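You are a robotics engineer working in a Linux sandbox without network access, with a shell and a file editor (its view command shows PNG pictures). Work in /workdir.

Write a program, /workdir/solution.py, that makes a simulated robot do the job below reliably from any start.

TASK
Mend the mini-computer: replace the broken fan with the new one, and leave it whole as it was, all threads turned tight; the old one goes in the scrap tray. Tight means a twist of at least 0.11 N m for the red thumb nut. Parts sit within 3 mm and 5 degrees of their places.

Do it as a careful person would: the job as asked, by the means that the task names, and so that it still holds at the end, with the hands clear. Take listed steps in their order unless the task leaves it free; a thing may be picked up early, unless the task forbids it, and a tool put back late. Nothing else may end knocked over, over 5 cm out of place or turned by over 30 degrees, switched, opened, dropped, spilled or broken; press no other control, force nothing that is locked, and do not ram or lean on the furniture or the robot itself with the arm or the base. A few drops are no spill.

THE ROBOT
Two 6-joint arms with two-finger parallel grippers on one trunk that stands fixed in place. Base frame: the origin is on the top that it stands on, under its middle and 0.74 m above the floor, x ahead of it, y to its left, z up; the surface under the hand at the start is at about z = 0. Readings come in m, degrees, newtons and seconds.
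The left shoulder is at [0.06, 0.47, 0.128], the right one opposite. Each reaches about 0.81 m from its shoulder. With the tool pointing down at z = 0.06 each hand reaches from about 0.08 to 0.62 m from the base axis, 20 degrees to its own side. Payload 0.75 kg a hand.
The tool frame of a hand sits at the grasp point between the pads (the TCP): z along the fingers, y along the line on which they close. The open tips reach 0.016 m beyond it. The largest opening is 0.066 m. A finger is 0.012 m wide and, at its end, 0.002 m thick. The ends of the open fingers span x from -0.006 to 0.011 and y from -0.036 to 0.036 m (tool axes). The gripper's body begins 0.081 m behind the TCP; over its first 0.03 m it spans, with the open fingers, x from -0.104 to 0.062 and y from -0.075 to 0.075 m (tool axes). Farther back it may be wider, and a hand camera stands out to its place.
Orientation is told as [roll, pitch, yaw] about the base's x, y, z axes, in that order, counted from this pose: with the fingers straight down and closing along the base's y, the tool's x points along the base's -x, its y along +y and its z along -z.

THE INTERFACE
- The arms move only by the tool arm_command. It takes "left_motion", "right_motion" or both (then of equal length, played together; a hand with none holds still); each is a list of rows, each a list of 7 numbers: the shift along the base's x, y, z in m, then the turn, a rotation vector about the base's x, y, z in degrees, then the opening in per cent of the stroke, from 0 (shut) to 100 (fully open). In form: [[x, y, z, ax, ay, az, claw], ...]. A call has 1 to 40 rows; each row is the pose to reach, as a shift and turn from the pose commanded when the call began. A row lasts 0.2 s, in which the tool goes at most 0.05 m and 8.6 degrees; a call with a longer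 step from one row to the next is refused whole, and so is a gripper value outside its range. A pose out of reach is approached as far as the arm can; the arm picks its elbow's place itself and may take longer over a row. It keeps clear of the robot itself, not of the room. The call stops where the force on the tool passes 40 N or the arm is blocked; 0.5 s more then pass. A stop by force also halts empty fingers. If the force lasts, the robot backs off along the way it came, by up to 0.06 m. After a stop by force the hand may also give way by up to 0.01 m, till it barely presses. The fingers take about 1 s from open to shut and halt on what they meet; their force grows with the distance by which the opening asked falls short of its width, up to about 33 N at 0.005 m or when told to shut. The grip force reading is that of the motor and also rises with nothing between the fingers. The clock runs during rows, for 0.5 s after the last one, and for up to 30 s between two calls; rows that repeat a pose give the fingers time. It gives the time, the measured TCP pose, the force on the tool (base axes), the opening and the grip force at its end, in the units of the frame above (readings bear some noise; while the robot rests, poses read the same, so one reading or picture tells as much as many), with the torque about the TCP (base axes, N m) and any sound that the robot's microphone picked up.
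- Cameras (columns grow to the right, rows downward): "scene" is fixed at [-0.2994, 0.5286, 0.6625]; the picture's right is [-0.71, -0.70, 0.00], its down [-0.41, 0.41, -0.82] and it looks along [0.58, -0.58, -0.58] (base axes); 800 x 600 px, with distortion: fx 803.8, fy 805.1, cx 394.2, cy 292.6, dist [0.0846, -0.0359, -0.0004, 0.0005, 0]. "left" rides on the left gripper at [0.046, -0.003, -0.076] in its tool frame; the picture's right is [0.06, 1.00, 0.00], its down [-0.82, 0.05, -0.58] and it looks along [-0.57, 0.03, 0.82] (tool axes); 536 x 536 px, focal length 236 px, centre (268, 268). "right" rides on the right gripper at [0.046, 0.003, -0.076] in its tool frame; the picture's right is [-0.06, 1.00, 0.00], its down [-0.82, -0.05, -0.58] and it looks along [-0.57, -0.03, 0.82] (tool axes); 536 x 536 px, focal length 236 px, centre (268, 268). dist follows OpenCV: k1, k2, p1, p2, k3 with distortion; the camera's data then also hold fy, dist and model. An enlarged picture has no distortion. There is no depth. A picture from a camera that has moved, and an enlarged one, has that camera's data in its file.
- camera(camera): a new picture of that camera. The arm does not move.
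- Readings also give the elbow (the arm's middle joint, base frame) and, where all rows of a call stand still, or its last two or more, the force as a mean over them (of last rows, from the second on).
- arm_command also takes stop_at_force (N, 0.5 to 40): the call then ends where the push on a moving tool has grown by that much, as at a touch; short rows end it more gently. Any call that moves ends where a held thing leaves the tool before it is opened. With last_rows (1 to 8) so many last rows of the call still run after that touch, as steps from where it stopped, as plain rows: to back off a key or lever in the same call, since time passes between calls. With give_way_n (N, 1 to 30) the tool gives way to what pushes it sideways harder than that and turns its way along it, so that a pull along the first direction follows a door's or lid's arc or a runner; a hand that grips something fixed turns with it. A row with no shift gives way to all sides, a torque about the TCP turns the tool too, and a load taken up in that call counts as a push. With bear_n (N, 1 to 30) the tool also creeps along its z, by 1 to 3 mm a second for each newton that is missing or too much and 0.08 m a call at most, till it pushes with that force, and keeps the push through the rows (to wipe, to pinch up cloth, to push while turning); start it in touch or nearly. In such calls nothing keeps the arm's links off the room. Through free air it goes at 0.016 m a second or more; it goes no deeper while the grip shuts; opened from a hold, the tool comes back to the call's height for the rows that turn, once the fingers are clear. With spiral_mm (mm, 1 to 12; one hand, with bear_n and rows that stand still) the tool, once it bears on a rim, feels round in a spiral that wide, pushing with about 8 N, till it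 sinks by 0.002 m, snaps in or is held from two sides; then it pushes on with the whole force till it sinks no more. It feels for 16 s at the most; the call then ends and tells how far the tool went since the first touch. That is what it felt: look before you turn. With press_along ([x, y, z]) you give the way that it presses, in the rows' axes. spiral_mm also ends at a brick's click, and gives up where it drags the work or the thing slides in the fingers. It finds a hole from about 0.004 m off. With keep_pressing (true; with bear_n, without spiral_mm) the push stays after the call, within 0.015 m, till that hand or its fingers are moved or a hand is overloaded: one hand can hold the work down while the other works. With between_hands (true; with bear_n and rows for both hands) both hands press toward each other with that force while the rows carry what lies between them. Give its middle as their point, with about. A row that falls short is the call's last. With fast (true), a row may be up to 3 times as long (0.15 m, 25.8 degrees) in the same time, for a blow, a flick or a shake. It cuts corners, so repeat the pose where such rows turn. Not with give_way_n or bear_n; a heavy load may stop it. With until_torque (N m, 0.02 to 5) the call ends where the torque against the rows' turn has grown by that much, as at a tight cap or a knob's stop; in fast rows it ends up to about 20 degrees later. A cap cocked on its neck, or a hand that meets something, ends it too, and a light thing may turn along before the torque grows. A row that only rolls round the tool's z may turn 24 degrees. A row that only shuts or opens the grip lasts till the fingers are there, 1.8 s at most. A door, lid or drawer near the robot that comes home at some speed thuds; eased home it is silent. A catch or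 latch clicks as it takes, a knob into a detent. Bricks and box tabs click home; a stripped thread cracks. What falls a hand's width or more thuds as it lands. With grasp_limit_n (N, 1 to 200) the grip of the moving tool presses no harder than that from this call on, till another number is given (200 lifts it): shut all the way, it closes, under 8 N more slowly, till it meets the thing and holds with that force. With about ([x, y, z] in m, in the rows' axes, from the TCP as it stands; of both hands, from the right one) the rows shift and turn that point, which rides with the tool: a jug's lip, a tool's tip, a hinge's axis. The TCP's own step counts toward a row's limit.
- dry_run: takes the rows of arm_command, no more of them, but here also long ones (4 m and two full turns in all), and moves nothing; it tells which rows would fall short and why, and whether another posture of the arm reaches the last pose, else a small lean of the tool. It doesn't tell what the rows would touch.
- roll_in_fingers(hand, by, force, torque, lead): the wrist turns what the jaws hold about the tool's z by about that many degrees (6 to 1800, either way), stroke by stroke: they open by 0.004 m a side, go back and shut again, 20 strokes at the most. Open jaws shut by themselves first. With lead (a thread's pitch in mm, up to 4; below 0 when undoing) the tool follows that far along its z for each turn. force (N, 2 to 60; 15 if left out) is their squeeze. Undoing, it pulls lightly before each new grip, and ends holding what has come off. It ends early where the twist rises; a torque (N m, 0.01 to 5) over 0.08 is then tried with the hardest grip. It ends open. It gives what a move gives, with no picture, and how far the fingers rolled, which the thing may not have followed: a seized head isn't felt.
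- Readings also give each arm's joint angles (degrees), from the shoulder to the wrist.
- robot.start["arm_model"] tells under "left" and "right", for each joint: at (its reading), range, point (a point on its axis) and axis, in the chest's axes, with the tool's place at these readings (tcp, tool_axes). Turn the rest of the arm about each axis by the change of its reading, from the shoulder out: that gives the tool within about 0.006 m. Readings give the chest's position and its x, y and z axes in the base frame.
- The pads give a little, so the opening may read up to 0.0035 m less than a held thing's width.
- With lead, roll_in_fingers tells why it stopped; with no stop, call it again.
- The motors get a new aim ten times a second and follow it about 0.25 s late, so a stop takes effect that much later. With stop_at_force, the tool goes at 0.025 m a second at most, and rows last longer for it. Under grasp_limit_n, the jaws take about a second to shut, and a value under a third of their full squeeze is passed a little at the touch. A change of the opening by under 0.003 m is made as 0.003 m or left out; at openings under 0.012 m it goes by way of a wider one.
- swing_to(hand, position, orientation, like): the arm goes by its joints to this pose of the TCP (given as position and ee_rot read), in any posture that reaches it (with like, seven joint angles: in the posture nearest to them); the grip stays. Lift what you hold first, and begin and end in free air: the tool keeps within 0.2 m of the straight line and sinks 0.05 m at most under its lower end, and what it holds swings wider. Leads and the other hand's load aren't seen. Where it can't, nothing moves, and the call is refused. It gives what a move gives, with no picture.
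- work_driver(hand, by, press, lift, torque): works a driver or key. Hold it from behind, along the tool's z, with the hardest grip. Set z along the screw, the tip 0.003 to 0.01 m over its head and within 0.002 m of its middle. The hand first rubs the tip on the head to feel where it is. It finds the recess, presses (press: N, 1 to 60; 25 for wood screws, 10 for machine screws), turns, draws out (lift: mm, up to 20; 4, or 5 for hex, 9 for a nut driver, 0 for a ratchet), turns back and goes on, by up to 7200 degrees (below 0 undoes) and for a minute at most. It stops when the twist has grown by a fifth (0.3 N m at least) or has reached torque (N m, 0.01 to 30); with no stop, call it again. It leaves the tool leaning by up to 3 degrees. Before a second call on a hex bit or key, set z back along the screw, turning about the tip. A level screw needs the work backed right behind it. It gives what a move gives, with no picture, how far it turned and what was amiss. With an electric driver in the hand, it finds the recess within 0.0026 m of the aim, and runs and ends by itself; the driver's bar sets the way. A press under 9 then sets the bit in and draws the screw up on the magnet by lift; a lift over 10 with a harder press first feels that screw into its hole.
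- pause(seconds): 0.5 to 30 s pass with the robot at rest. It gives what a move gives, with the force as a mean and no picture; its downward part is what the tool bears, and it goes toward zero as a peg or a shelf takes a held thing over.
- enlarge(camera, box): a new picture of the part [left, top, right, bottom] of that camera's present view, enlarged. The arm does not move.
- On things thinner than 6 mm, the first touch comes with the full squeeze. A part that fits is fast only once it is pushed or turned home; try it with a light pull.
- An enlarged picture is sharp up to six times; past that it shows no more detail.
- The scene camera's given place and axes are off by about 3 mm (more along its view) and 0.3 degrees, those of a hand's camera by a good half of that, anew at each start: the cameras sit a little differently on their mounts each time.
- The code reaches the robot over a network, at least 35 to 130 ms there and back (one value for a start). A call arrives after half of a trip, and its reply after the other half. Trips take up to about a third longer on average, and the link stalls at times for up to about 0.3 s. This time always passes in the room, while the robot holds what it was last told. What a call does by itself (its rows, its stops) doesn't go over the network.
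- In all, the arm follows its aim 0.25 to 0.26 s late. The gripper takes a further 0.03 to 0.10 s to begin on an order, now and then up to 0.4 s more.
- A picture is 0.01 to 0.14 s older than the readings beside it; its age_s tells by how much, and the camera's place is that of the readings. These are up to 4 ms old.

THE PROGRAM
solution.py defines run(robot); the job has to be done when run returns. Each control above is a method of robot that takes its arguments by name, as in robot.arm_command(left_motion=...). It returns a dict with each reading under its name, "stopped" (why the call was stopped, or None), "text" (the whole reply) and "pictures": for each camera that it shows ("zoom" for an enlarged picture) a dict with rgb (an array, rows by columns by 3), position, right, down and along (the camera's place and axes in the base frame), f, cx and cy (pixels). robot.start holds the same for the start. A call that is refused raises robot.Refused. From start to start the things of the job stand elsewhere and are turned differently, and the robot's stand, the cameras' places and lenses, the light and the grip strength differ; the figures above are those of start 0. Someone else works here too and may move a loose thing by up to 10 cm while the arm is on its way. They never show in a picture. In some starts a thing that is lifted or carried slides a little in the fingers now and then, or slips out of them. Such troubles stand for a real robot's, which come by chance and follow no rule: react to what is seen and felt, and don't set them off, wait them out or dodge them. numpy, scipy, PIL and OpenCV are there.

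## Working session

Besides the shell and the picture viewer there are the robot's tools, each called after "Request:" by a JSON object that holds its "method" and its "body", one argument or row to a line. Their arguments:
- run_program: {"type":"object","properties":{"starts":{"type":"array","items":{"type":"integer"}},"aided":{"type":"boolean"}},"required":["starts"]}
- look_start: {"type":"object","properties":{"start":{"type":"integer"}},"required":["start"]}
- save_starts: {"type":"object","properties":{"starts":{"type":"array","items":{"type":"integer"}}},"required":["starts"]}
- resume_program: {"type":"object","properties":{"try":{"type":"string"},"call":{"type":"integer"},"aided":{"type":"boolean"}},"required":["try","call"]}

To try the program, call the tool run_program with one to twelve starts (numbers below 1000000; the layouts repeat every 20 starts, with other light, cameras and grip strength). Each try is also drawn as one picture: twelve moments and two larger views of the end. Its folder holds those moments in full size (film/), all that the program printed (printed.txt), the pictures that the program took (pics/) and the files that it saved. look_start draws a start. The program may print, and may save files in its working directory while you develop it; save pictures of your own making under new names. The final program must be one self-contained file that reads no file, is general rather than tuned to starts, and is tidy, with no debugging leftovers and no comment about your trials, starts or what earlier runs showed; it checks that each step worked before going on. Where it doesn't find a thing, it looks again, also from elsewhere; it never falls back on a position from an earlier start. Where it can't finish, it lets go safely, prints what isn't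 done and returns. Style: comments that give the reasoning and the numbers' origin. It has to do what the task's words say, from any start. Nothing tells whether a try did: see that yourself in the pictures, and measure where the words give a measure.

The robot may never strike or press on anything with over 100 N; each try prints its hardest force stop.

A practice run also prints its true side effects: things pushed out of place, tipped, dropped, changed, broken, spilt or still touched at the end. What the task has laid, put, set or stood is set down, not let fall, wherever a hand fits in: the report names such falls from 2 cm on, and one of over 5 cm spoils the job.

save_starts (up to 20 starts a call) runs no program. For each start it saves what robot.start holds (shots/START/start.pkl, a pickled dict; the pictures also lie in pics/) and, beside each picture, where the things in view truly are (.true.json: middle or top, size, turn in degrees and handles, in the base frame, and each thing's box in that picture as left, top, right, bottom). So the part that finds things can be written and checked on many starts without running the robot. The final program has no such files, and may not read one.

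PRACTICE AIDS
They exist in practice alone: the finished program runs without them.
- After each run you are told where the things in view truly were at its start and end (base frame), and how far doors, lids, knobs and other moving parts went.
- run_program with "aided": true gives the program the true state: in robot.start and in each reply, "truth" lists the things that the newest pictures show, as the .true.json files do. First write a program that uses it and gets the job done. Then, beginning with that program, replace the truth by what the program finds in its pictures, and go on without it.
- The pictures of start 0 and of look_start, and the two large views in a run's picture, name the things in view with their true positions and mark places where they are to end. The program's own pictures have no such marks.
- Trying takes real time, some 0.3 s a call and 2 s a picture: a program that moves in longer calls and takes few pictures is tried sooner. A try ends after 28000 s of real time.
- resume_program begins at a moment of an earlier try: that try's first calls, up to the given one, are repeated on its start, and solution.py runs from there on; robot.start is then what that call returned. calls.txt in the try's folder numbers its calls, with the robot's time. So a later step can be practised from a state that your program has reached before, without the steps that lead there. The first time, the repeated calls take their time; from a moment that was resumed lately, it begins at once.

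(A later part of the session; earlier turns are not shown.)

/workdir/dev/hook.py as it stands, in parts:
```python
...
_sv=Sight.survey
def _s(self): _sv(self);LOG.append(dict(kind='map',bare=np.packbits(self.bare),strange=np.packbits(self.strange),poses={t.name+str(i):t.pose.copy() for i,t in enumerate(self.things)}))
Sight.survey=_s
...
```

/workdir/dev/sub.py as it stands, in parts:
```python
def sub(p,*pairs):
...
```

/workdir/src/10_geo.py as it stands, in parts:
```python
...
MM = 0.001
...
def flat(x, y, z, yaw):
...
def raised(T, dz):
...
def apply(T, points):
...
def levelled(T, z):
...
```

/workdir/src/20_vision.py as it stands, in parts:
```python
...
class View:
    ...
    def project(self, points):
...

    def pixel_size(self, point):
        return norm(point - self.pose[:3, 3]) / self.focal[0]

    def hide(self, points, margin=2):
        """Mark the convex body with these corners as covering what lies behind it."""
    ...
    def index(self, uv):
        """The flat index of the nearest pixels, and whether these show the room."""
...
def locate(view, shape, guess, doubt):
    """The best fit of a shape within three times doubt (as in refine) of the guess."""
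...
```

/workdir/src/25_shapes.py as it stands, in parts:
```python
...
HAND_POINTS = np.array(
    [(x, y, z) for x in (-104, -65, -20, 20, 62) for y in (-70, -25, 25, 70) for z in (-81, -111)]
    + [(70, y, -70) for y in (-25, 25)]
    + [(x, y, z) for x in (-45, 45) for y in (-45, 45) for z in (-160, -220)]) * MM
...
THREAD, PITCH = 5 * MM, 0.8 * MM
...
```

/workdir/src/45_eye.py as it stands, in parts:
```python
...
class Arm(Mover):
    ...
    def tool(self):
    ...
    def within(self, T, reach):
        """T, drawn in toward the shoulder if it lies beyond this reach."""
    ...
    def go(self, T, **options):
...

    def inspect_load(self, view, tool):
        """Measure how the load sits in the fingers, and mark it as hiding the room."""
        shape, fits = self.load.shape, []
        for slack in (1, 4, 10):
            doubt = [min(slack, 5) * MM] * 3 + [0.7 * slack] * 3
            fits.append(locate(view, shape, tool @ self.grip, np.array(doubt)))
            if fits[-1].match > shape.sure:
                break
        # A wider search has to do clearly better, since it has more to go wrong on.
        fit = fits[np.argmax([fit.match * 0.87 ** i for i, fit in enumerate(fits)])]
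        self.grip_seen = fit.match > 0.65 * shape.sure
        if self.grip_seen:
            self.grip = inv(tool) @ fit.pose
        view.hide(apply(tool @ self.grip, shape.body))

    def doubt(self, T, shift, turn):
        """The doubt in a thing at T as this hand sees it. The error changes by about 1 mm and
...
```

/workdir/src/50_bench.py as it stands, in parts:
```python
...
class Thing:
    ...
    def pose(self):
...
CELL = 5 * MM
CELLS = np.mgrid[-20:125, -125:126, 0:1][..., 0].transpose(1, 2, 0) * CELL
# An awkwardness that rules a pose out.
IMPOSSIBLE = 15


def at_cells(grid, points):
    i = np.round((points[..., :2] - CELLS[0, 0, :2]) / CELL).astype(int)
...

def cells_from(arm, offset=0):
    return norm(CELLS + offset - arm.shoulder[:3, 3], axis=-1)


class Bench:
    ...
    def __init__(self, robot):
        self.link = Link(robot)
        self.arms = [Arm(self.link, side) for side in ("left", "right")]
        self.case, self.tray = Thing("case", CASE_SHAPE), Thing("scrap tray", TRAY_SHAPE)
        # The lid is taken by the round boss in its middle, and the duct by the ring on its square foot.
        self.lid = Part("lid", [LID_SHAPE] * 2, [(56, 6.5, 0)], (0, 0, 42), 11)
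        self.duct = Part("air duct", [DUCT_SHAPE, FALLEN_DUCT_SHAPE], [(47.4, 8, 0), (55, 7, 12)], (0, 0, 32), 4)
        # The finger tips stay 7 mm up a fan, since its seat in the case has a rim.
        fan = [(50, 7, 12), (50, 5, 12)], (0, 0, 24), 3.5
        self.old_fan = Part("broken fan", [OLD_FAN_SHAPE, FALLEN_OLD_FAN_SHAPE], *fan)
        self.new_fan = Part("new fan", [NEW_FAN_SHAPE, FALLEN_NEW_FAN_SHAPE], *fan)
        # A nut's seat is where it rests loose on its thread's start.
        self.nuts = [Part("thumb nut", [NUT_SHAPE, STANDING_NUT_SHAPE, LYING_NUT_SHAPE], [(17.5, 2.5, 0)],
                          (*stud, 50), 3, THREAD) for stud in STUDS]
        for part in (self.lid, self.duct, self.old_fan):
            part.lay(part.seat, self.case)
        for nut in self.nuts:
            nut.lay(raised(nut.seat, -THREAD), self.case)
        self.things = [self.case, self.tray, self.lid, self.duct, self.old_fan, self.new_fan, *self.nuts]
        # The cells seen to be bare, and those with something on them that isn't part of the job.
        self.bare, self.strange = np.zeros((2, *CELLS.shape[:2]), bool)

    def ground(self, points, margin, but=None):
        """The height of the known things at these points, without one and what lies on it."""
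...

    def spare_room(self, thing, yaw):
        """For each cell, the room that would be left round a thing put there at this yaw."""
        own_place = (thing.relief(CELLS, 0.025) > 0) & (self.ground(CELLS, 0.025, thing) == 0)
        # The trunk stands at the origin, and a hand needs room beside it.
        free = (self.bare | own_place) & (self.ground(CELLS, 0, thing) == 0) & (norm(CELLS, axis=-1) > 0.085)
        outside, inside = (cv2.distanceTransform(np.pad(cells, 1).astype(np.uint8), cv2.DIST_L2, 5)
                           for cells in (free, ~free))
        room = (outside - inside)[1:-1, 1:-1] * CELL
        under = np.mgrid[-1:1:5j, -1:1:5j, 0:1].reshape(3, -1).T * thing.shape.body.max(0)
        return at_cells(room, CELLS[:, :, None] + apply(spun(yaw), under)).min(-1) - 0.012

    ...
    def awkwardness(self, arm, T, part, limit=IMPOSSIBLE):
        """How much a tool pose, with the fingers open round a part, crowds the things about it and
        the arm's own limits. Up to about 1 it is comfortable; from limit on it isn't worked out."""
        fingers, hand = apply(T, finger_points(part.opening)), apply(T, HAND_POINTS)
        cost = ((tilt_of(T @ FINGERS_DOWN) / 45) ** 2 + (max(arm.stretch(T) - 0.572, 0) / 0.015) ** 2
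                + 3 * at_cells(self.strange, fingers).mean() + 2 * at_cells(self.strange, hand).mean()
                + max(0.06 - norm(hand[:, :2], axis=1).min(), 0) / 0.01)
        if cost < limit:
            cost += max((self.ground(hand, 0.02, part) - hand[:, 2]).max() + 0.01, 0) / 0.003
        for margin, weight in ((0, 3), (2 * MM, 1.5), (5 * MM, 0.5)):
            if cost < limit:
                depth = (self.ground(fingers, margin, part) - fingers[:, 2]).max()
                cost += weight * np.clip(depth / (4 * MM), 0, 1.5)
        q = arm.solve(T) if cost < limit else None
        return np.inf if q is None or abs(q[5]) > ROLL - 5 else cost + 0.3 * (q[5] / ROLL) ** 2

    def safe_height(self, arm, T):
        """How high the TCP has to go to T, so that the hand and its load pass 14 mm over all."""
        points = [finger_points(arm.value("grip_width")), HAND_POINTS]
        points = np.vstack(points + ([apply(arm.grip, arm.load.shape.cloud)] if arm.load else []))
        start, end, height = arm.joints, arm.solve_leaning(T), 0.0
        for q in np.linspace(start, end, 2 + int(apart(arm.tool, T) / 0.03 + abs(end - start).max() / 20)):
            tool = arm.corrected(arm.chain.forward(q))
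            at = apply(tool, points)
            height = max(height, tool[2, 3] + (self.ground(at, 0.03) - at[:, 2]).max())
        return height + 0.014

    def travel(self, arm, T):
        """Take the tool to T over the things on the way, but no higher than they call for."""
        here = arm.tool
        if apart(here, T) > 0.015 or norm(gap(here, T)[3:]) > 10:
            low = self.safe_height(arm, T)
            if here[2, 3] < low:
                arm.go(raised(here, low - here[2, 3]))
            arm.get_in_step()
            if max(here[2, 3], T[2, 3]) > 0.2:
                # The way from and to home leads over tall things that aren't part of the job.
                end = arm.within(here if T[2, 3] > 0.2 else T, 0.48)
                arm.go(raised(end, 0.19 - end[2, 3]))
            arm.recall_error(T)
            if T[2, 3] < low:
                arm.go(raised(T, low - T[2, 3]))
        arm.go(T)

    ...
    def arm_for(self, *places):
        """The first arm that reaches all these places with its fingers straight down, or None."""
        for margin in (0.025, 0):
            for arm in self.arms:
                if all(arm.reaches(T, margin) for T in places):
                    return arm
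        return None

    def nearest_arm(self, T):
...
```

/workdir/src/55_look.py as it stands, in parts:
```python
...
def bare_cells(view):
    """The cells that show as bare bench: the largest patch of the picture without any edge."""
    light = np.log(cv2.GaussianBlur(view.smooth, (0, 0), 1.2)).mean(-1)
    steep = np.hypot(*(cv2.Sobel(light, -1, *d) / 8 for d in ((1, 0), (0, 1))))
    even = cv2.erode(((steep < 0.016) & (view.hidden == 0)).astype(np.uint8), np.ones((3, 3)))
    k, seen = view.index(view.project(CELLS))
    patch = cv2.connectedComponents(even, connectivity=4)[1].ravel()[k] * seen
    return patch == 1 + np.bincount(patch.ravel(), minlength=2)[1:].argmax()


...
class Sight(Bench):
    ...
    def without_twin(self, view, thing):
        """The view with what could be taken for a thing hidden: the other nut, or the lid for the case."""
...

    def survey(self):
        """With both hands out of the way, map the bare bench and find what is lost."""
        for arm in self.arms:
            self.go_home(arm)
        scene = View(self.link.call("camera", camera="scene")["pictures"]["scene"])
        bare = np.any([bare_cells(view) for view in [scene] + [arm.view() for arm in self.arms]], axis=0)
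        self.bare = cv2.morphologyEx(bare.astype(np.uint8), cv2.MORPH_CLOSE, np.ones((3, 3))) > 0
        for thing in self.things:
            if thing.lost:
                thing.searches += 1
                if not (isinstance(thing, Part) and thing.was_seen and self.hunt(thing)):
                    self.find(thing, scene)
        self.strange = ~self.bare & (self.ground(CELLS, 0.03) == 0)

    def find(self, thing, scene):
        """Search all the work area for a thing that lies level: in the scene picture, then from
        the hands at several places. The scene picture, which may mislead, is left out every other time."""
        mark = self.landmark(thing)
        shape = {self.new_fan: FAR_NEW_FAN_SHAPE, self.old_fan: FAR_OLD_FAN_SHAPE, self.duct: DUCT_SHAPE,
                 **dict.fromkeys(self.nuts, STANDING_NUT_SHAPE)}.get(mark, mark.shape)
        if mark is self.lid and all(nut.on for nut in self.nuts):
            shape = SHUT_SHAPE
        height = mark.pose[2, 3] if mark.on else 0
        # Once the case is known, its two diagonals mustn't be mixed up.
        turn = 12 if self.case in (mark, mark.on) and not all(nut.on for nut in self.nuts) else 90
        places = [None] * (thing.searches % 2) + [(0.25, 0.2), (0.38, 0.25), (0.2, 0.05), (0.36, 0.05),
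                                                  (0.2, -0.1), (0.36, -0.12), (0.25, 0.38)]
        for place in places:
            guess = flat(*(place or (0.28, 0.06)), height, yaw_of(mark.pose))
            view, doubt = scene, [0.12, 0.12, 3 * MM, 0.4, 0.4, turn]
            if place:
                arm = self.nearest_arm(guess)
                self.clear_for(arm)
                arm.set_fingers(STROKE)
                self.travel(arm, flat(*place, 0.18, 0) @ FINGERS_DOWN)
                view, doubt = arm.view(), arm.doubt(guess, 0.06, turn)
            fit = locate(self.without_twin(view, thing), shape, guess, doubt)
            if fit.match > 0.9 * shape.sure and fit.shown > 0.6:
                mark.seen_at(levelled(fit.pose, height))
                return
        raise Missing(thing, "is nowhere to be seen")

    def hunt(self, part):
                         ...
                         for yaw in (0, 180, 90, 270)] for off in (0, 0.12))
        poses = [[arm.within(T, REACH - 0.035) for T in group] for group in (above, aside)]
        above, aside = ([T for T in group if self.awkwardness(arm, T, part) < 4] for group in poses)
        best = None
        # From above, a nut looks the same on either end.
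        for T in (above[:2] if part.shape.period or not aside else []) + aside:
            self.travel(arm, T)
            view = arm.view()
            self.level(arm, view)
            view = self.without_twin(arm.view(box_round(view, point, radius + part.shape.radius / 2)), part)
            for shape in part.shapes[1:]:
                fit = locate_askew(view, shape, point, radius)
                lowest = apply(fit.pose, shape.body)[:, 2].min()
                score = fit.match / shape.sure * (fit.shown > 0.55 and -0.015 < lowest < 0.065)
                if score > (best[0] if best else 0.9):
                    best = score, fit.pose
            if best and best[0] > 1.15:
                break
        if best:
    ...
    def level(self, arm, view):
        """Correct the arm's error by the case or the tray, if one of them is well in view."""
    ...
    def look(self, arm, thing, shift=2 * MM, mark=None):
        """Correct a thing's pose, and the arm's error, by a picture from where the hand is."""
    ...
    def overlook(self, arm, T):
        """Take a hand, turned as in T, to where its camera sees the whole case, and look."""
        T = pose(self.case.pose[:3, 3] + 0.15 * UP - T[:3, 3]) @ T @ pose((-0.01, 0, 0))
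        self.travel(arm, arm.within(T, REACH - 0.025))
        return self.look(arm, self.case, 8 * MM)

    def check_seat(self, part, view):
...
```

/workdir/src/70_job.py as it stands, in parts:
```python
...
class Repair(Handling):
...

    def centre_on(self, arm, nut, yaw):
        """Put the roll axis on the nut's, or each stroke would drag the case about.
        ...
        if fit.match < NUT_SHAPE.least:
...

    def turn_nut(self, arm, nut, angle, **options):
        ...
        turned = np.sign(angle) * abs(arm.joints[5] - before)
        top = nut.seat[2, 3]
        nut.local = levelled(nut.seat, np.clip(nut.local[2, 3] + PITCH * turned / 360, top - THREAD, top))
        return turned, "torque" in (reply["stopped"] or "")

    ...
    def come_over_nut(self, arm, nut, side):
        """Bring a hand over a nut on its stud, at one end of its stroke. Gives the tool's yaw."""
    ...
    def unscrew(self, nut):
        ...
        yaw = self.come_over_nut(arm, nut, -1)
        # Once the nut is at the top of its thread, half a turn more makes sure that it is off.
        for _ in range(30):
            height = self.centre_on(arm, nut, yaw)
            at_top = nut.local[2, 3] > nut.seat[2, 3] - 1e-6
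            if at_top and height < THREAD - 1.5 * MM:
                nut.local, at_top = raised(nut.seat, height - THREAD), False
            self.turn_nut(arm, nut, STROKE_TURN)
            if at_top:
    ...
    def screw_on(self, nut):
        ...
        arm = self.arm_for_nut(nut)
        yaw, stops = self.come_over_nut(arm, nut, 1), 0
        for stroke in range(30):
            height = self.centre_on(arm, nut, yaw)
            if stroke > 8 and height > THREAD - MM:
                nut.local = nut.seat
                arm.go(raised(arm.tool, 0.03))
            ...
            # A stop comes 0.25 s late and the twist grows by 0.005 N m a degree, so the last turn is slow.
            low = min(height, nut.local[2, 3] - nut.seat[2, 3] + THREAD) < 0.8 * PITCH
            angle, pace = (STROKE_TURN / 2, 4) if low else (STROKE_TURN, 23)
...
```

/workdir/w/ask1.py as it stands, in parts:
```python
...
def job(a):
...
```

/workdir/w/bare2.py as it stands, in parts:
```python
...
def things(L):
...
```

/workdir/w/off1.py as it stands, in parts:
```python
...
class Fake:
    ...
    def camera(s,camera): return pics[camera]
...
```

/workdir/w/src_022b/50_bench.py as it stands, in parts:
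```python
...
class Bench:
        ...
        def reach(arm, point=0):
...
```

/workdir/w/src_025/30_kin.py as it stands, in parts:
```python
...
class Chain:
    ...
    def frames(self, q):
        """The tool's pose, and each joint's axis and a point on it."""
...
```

View /workdir/w/o.png

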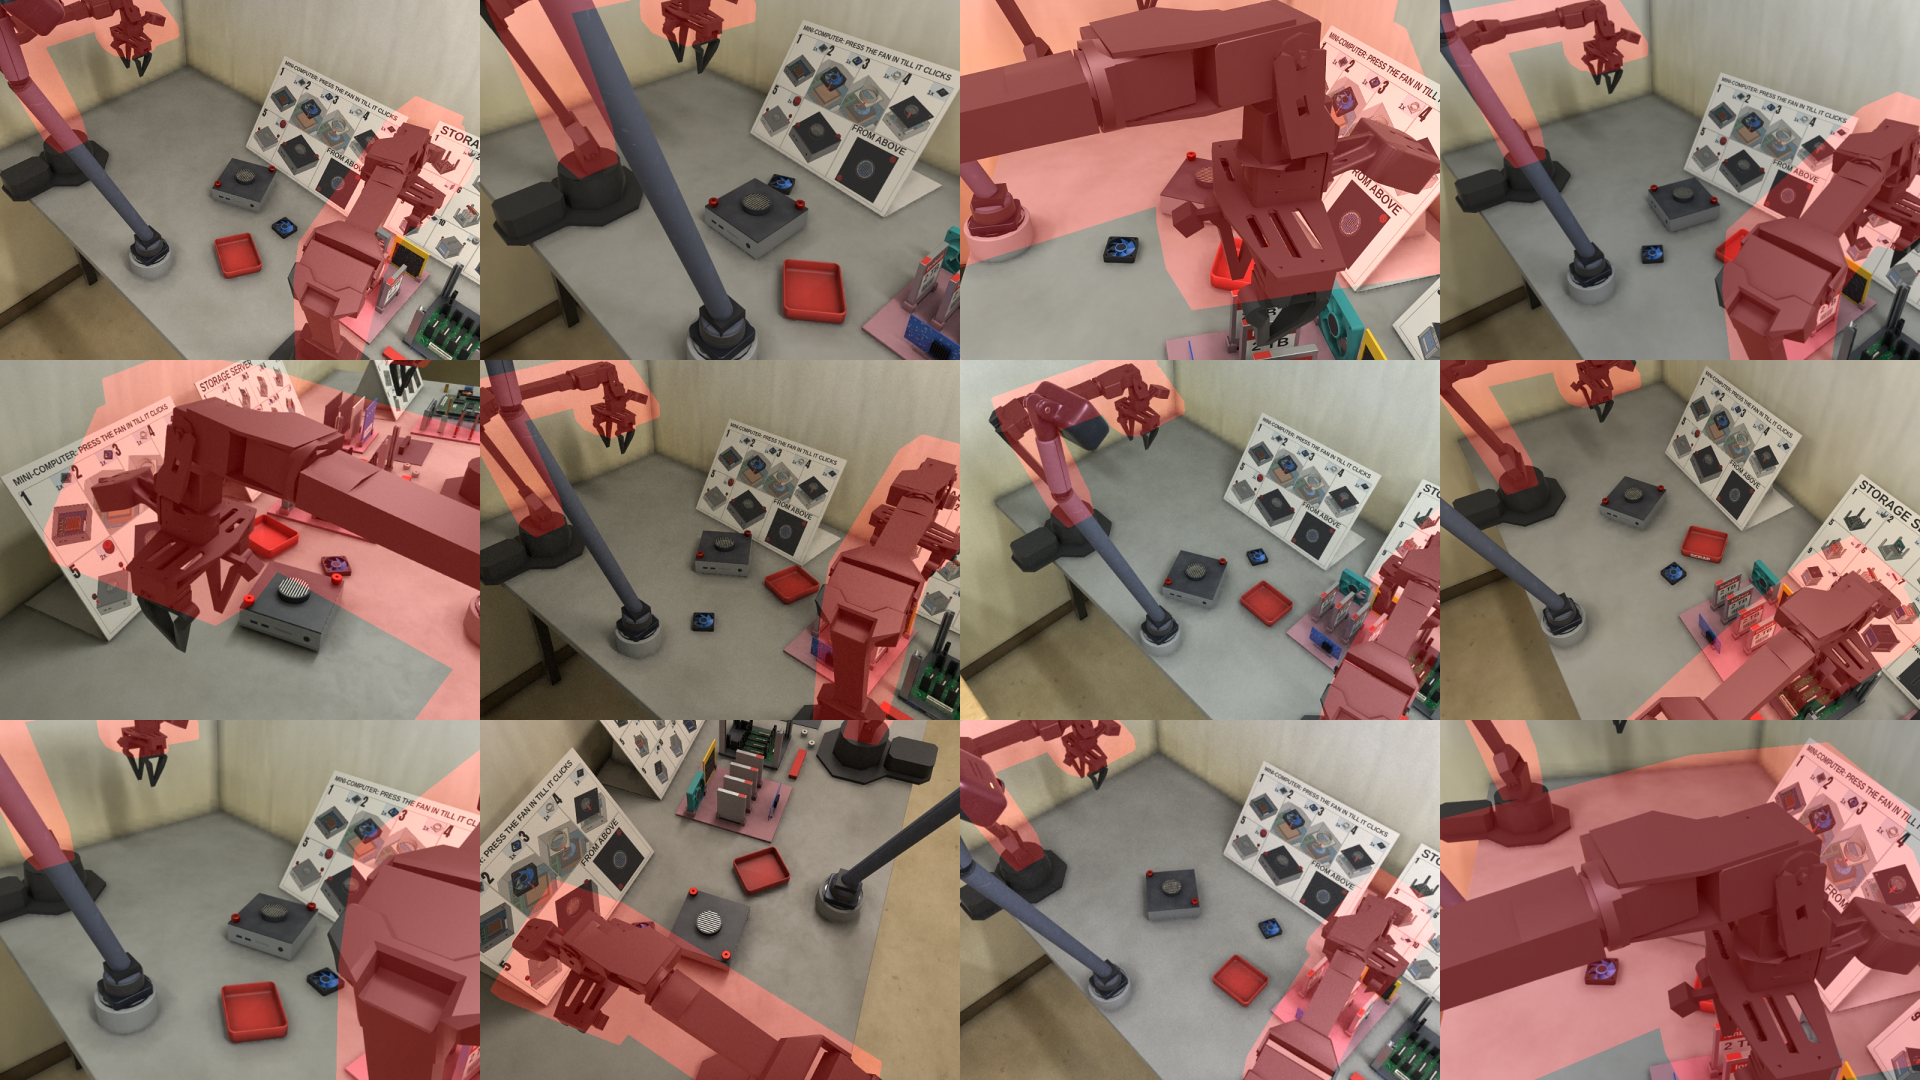

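```bash
cd /workdir && cp -r src w/src_027 && cd dev && python3 - <<'E'
from sub import sub
sub('20_vision.py',
('''    def pixel_size(self, point):''','''    def bench_points(self):
        """Where each pixel's line of sight meets the bench top."""
        x = (np.indices(self.size).T - self.centre) / self.focal
        way = np.dstack([x, np.ones(x.shape[:2])]) @ self.pose[:3, :3].T
        return self.pose[:3, 3] - way * self.pose[2, 3] / np.minimum(way[..., 2:], -0.1)

    def pixel_size(self, point):'''))
sub('45_eye.py',
('''    def inspect_load(self, view, tool):''','''    def hide_in(self, view):
        """Mark the arm, whose links are 50 mm thick, as hiding the room from the scene camera."""
        joints, cube = self.chain.frames(self.joints)[2], np.mgrid[-1:2:2, -1:2:2, -1:2:2].reshape(3, -1).T
        for a, b in zip(joints[1:], joints[2:]):
            view.hide(np.vstack([a + 0.025 * cube, b + 0.025 * cube]))
        view.hide(apply(self.tool, HAND_POINTS * [0.7, 0.7, 1]))

    def inspect_load(self, view, tool):'''))
sub('50_bench.py',
('np.mgrid[-20:125, -125:126, 0:1]','np.mgrid[-20:150, -125:126, 0:1]'),
('''IMPOSSIBLE = 15
''','''IMPOSSIBLE = 15
# With the TCP this high, the hand clears all that stands within its reach.
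CRUISE = 0.19
'''),
('''def cells_from(arm, offset=0):''','''def depth_in(area):
    """How far each cell lies inside an area of cells; it is negative outside."""
    inside, outside = (cv2.distanceTransform(np.uint8(cells), cv2.DIST_L2, 5) for cells in (area, ~area))
    return (inside - outside) * CELL


def cells_from(arm, offset=0):'''),
('''        # The cells seen to be bare, and those with something on them that isn't part of the job.
        self.bare, self.strange = np.zeros((2, *CELLS.shape[:2]), bool)
''','''        # The cells that were bare at the last survey, and those that were ever seen bare.
        self.bare, self.ever_bare = np.zeros((2, *CELLS.shape[:2]), bool)
        # How deep each cell lies within what is neither bare nor part of the job.
        self.strange = np.ones(CELLS.shape[:2])
'''),
('''    def spare_room(self, thing, yaw):''','''    def clutter(self, points):
        """The height that other things may have at these points. Only their footprint is known, so
        they are taken to rise steeply from 25 mm outside it to the height of a standing leaflet."""
        return np.clip(2.5 * (at_cells(self.strange, points) + 0.025), 0, 0.27)

    def spare_room(self, thing, yaw):'''),
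('''        outside, inside = (cv2.distanceTransform(np.pad(cells, 1).astype(np.uint8), cv2.DIST_L2, 5)
                           for cells in (free, ~free))
        room = (outside - inside)[1:-1, 1:-1] * CELL
''',''),
('at_cells(room, CELLS[:, :, None]','at_cells(depth_in(free), CELLS[:, :, None]'),
('''                + 3 * at_cells(self.strange, fingers).mean() + 2 * at_cells(self.strange, hand).mean()
''','''                + max(0, *((self.clutter(at) - at[:, 2]).max() for at in (fingers, hand))) / 0.04
'''),
('''            height = max(height, tool[2, 3] + (self.ground(at, 0.03) - at[:, 2]).max())
        return height + 0.014
''','''            under = np.maximum(self.ground(at, 0.03), self.clutter(at))
            height = max(height, tool[2, 3] + (under - at[:, 2]).max())
        return min(height + 0.014, CRUISE)
'''),
('''            if max(here[2, 3], T[2, 3]) > 0.2:
                # The way from and to home leads over tall things that aren't part of the job.
                end = arm.within(here if T[2, 3] > 0.2 else T, 0.48)
                arm.go(raised(end, 0.19 - end[2, 3]))
''','''            if max(here[2, 3], T[2, 3]) > CRUISE + 0.02:
                # The long way from or to home is kept high from end to end.
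                end = arm.within(here if T[2, 3] > here[2, 3] else T, 0.48)
                arm.go(raised(end, CRUISE - end[2, 3]))
'''))
sub('55_look.py',
('''    """The cells that show as bare bench: the largest patch of the picture without any edge."""
    light = np.log(cv2.GaussianBlur(view.smooth, (0, 0), 1.2)).mean(-1)
    steep = np.hypot(*(cv2.Sobel(light, -1, *d) / 8 for d in ((1, 0), (0, 1))))
    even = cv2.erode(((steep < 0.016) & (view.hidden == 0)).astype(np.uint8), np.ones((3, 3)))
    k, seen = view.index(view.project(CELLS))
    patch = cv2.connectedComponents(even, connectivity=4)[1].ravel()[k] * seen
    return patch == 1 + np.bincount(patch.ravel(), minlength=2)[1:].argmax()
''','''    """The cells that show as bare bench: the largest patch of the picture without any edge, and
    other large ones of its colour. What is seen at under 23 degrees is left out."""
    light = np.log(cv2.GaussianBlur(view.smooth, (0, 0), 1.2))
    steep = np.hypot(*(cv2.Sobel(light.mean(-1), -1, *d) / 8 for d in ((1, 0), (0, 1))))
    even = cv2.erode(np.uint8((steep < 0.016) & (view.hidden == 0)), np.ones((3, 3)))
    k, seen = view.index(view.project(CELLS))
    seen &= norm(CELLS - view.pose[:3, 3], axis=-1) < 2.6 * view.pose[2, 3]
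    patch = cv2.connectedComponents(even, connectivity=4)[1].ravel()[k] * seen
    size = np.r_[0, np.bincount(patch.ravel())[1:]]
    colour = light.reshape(-1, 3)[k]
    off = colour - np.median(colour[patch == size.argmax()], axis=0)
    as_light = abs(np.bincount(patch.ravel(), off.mean(-1).ravel())) < 0.2 * size
    return (as_light & (size > 200))[patch] & (np.ptp(off, axis=-1) < 0.12)
'''),
('''    def survey(self):''','''    def chart(self, *views):
        """Add these views to the map, and give the cells that they show bare. Gaps under 35 mm
        wide are the shadows and rims of known things."""
        bare = np.any([bare_cells(view) for view in views], axis=0)
        self.ever_bare |= bare
        unknown = np.uint8(~self.ever_bare & (self.ground(CELLS, 0.03) == 0))
        self.strange = depth_in(cv2.morphologyEx(unknown, cv2.MORPH_OPEN, np.ones((7, 7))) > 0)
        return bare

    def without_clutter(self, view, thing):
        """The view with all hidden that is far from bare bench, for the leaflet has pictures of the parts."""
        view = copy.copy(view)
        view.blurred = {}
        view.hidden = view.hidden | (at_cells(self.strange, view.bench_points()) > thing.shape.radius + 0.015)
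        return self.without_twin(view, thing)

    def survey(self):'''),
('''        bare = np.any([bare_cells(view) for view in [scene] + [arm.view() for arm in self.arms]], axis=0)
        self.bare = cv2.morphologyEx(bare.astype(np.uint8), cv2.MORPH_CLOSE, np.ones((3, 3))) > 0
''','''        for arm in self.arms:
            arm.hide_in(scene)
        bare = self.chart(scene, *(arm.view() for arm in self.arms))
        self.bare = cv2.morphologyEx(np.uint8(bare), cv2.MORPH_CLOSE, np.ones((3, 3))) > 0
'''),
('''                    self.find(thing, scene)
        self.strange = ~self.bare & (self.ground(CELLS, 0.03) == 0)
''','''                    self.find(thing, scene)
                self.chart(scene)
'''),
('''                view, doubt = arm.view(), arm.doubt(guess, 0.06, turn)
            fit = locate(self.without_twin(view, thing), shape, guess, doubt)
''','''                view, doubt = arm.view(), arm.doubt(guess, 0.06, turn)
                self.chart(view)
            fit = locate(self.without_clutter(view, thing), shape, guess, doubt)
'''),
('flat(*place, 0.18, 0)','flat(*place, CRUISE, 0)'),
('''            self.level(arm, view)
            view = self.without_twin(arm.view(box_round''','''            self.level(arm, view)
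            self.chart(view)
            view = self.without_clutter(arm.view(box_round'''),
('''        return self.look(arm, self.case, 8 * MM)
''','''        view = self.look(arm, self.case, 8 * MM)
        self.chart(view)
        return view
'''))
sub('70_job.py',
('''        # Once the nut is at the top of its thread, half a turn more makes sure that it is off.
        for _ in range(30):
            height = self.centre_on(arm, nut, yaw)
            at_top = nut.local[2, 3] > nut.seat[2, 3] - 1e-6
            if at_top and height < THREAD - 1.5 * MM:
                nut.local, at_top = raised(nut.seat, height - THREAD), False
''','''        leads = []
        # Once the nut is at the top of its thread, half a turn more makes sure that it is off.
        for _ in range(30):
            # Its height as seen may be 1.5 mm off throughout, so only the change tells that it follows.
            leads.append(self.centre_on(arm, nut, yaw) - self.height_of(nut))
            behind = np.mean(leads[:3]) - np.mean(leads[-3:])
            at_top = self.height_of(nut) > THREAD - 1e-6
            if at_top and behind > 1.5 * MM:
                nut.local, at_top, leads = raised(nut.seat, -behind), False, leads[:3]
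'''),
('''    def centre_on(self, arm, nut, yaw):''','''    def height_of(self, nut):
        """A nut's height over the lid, as reckoned from the turns so far."""
        return nut.local[2, 3] - nut.seat[2, 3] + THREAD

    def centre_on(self, arm, nut, yaw):'''),
('''        top = nut.seat[2, 3]
        nut.local = levelled(nut.seat, np.clip(nut.local[2, 3] + PITCH * turned / 360, top - THREAD, top))
''','''        nut.local = raised(nut.seat, np.clip(self.height_of(nut) + PITCH * turned / 360, 0, THREAD) - THREAD)
'''),
('''        yaw, stops = self.come_over_nut(arm, nut, 1), 0
        for stroke in range(30):
            height = self.centre_on(arm, nut, yaw)
            if stroke > 8 and height > THREAD - MM:
''','''        yaw, stops, leads = self.come_over_nut(arm, nut, 1), 0, []
        for stroke in range(30):
            height = self.centre_on(arm, nut, yaw)
            leads.append(height - self.height_of(nut))
            if stroke > 8 and self.height_of(nut) + np.mean(leads[-3:]) - np.mean(leads[:3]) > THREAD - 1.5 * MM:
'''),
('min(height, nut.local[2, 3] - nut.seat[2, 3] + THREAD)','min(height, self.height_of(nut))'))
E
cd .. && sed -i 's/strange=np.packbits(self.strange)/strange=np.packbits(self.strange>0)/' dev/hook.py && python3 dev/build.py dev/hook.py && cat w/asks.py w/ask1.py w/crops.py w/mis.py
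```

```text
2088 lines
import sys;sys.path.insert(0,'/workdir/dev')
from fits import *
NM={'NEW':'new fan','OLD':'broken fan','DUC':'air duct','NUT':'red thumb nut','LID':'computer lid'}
for run in sys.argv[1].split(','):
    L=load(run);lo,hi=(int(x) for x in sys.argv[2:4]) if len(sys.argv)>3 else (0,1e9)
    for i,e in enumerate(L):
        if e['kind']=='fit' and 'askew' in e and lo<=L[e['pic']]['n']<=hi:
            nm=e['shape'].replace('FALLEN_','').replace('STANDING_','').replace('LYING_','')[:3];S=G[e['shape']];c=apply(e['pose'],[0,0,S.top/2])
            tr=[x for x in L[e['pic']].get('truth') or [] if x['name']==NM[nm] and 'centre' in x];tr=min(tr,key=lambda x:norm(np.array(x['centre'])-c)) if tr else dict(centre=[0,0,0],tilt=-1)
            sight=e['cam'][:3,3]-tr['centre']
            print(run[-3:],'#%d n%d'%(i,L[e['pic']]['n']),e['where'].split('/')[-2],e['shape'][:-6],'m%.2f s%.2f'%(e['match'],e['shown']),'err',np.round((c-tr['centre'])*1e3),'tilt %.0f true %d'%(tilt_of(e['pose']),tr['tilt']),'elev %.0f'%np.degrees(np.arccos(sight[2]/norm(sight))),'t%.0f'%e['t'])
"""ask1.py run:i,i[:SHAPE] ... [-r=radius]: the slanted search on logged pictures, against the truth"""
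import sys;sys.path.insert(0,'/workdir/dev')
from fits import *
import time
from multiprocessing import Pool
cv2.setNumThreads(1)
opt=dict(x[1:].split('=') for x in sys.argv[1:] if x[0]=='-')
NM={'NEW':'new fan','OLD':'broken fan','DUC':'air duct','NUT':'red thumb nut','LID':'computer lid'}
def job(a):
    run,i=a;L=load(run);e=L[i];v,n=getview(run,L,e);nm=e['shape'].replace('FALLEN_','');nm=nm.replace('STANDING_','').replace('LYING_','');SS=[STANDING_NUT_SHAPE,LYING_NUT_SHAPE] if nm[:3]=='NUT' else [G.get('FALLEN_'+nm,G[nm])]
    point,radius=e.get('askew',(e['pose'][:3,3]*[1,1,0]+[.01,.01,0],.06));point=np.r_[point[:2],.03] if 'hunt' in e['where'] or 'askew' not in e else point
    t=time.time();ff=[(locate_askew(v,S,point,float(opt.get('r',radius))),S) for S in SS];t=time.time()-t;f,S=max(ff,key=lambda x:x[0].worth())
    c=apply(f.pose,[0,0,S.top/2]);tr=[]
    for k in range(e['pic'],len(L)):
        tr=[x for x in L[k].get('truth') or [] if x['name']==NM[nm[:3]] and 'centre' in x]
        if len(tr)>(nm[:3]=='NUT') or tr and k>e['pic']+20: break
    tr=min(tr,key=lambda x:norm(np.array(x['centre'])-point)) if tr else dict(centre=[0,0,0],tilt=-1)
    print(run,i,'m%.2f s%.2f'%(f.match,f.shown),'err',np.round((c-tr['centre'])*1e3),'tilt %.0f true %d'%(tilt_of(f.pose),tr['tilt']),'view %.0f'%np.degrees(np.arccos(v.steepness(f.pose))),'%.0f s'%t,[(round(x.match,2),round(tilt_of(x.pose))) for x,_ in ff],flush=True)
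    p=np.array(tr['centre']) if tr['tilt']>=0 else c
    im=draw(G,v,[(S.edges,f.pose)],3);uv=v.project(p)*3;h=int(S.radius*1.5/v.pixel_size(p)*3);sz=int(opt.get('d',300))
    im=cv2.resize(cv2.getRectSubPix(im,(2*h,2*h),tuple(map(float,uv))),(sz,sz),interpolation=cv2.INTER_AREA);cv2.putText(im,f"{run[-3:]}#{i} m{f.match:.2f}",(4,14),0,.45,(0,255,255));return im
jobs=[]
for a in [x for x in sys.argv[1:] if x[0]!='-']:
    run,ii=a.split(':')
    if ii in('hunt','ASKEW'): jobs+=[(run,i) for i,e in enumerate(load(run)) if e['kind']=='fit' and 'ASKEW' in e['where'] and ii in e['where']][:int(opt.get('n',8))]
    else: jobs+=[(run,int(i)) for i in ii.split(',')]
sheet(G,Pool(2).map(job,jobs,1),1500//int(opt.get('d',300)))
"""crops.py size cols run:i,i ...: the picture round the true place, with the fit"""
import sys;sys.path.insert(0,'/workdir/dev')
from fits import *
NM={'NEW':'new fan','OLD':'broken fan','DUC':'air duct','NUT':'red thumb nut','LID':'computer lid'}
sz=int(sys.argv[1]);ims=[]
for a in [x for x in sys.argv[3:] if x[0]!='-']:
    run,ii=a.split(':');L=load(run)
    for i in map(int,ii.split(',')):
        e=L[i];v=getview(run,L,e)[0];nm=e['shape'].replace('FALLEN_','').replace('STANDING_','').replace('LYING_','')[:3];S=G[e['shape']];c=apply(e['pose'],[0,0,S.top/2])
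        tr=[x for x in L[e['pic']].get('truth') or [] if x['name']==NM[nm] and 'centre' in x];p=np.array(min(tr,key=lambda x:norm(np.array(x['centre'])-c))['centre']) if tr and '-f' not in sys.argv else c
        im=draw(G,v,[] if '-n' in sys.argv else [(S.edges,e['pose'])],3);uv=v.project(p)*3;h=int(S.radius*(1.9 if nm=='NUT' else 1.5)/v.pixel_size(p)*3)
        if '-m' in sys.argv: im[...,0]=np.clip(cv2.resize(v.simplified(S,None).smooth[...,0]-1,None,fx=3,fy=3)*255,0,255)
        im=cv2.resize(cv2.getRectSubPix(im,(2*h,2*h),tuple(map(float,uv))),(sz,sz),interpolation=cv2.INTER_AREA);cv2.putText(im,f"{run[-3:]}#{i} m{e['match']:.2f}",(4,14),0,.45,(0,255,255));ims.append(im)
sheet(G,ims,int(sys.argv[2]))
import sys;sys.path.insert(0,'/workdir/dev')
from log import *
NAMES=('mini-computer','air duct','computer lid','new fan','broken fan','red thumb nut')
def tr(e,names=NAMES): return [(t['name'][-7:],np.round(np.array(t['centre'])*1e3).astype(int).tolist(),t['yaw'],t['tilt']) for t in e['truth'] or [] if t['name'] in names and 'centre' in t]
for run in [d.split('/')[-1] for r in sys.argv[1:] for d in sorted(glob.glob(f'/workdir/runs/{r}*'))]:
    L=load(run);n=0;k=0
    for i,e in enumerate(L):
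        if e['kind']=='call': n=e['n']
        if e['kind'] in('mishap','refused'):
            k+=1
            if k>7: break
            print(run,n,'#%d'%i,e['where'][-60:],e['why'][:70])
            if 'slipped' in e['why'] or 'left the tool' in e['why']:
                C=[c for c in L if c['kind']=='call'];print('      before',[x for x in tr(C[n-2])]);print('      after',[x for x in tr(C[n+3]) if x not in tr(C[n-2])])
            else:
                for j in range(i-3,i):
                    f=L[j]
                    if f['kind']=='fit': print('      fit#%d'%j,f['shape'][:-6],P(f['pose']),'d',np.round(gap(f['guess'],f['pose'])*[1e3,1e3,1e3,1,1,1],1).tolist(),'m%.2f s%.2f'%(f['match'],f['shown']))
```

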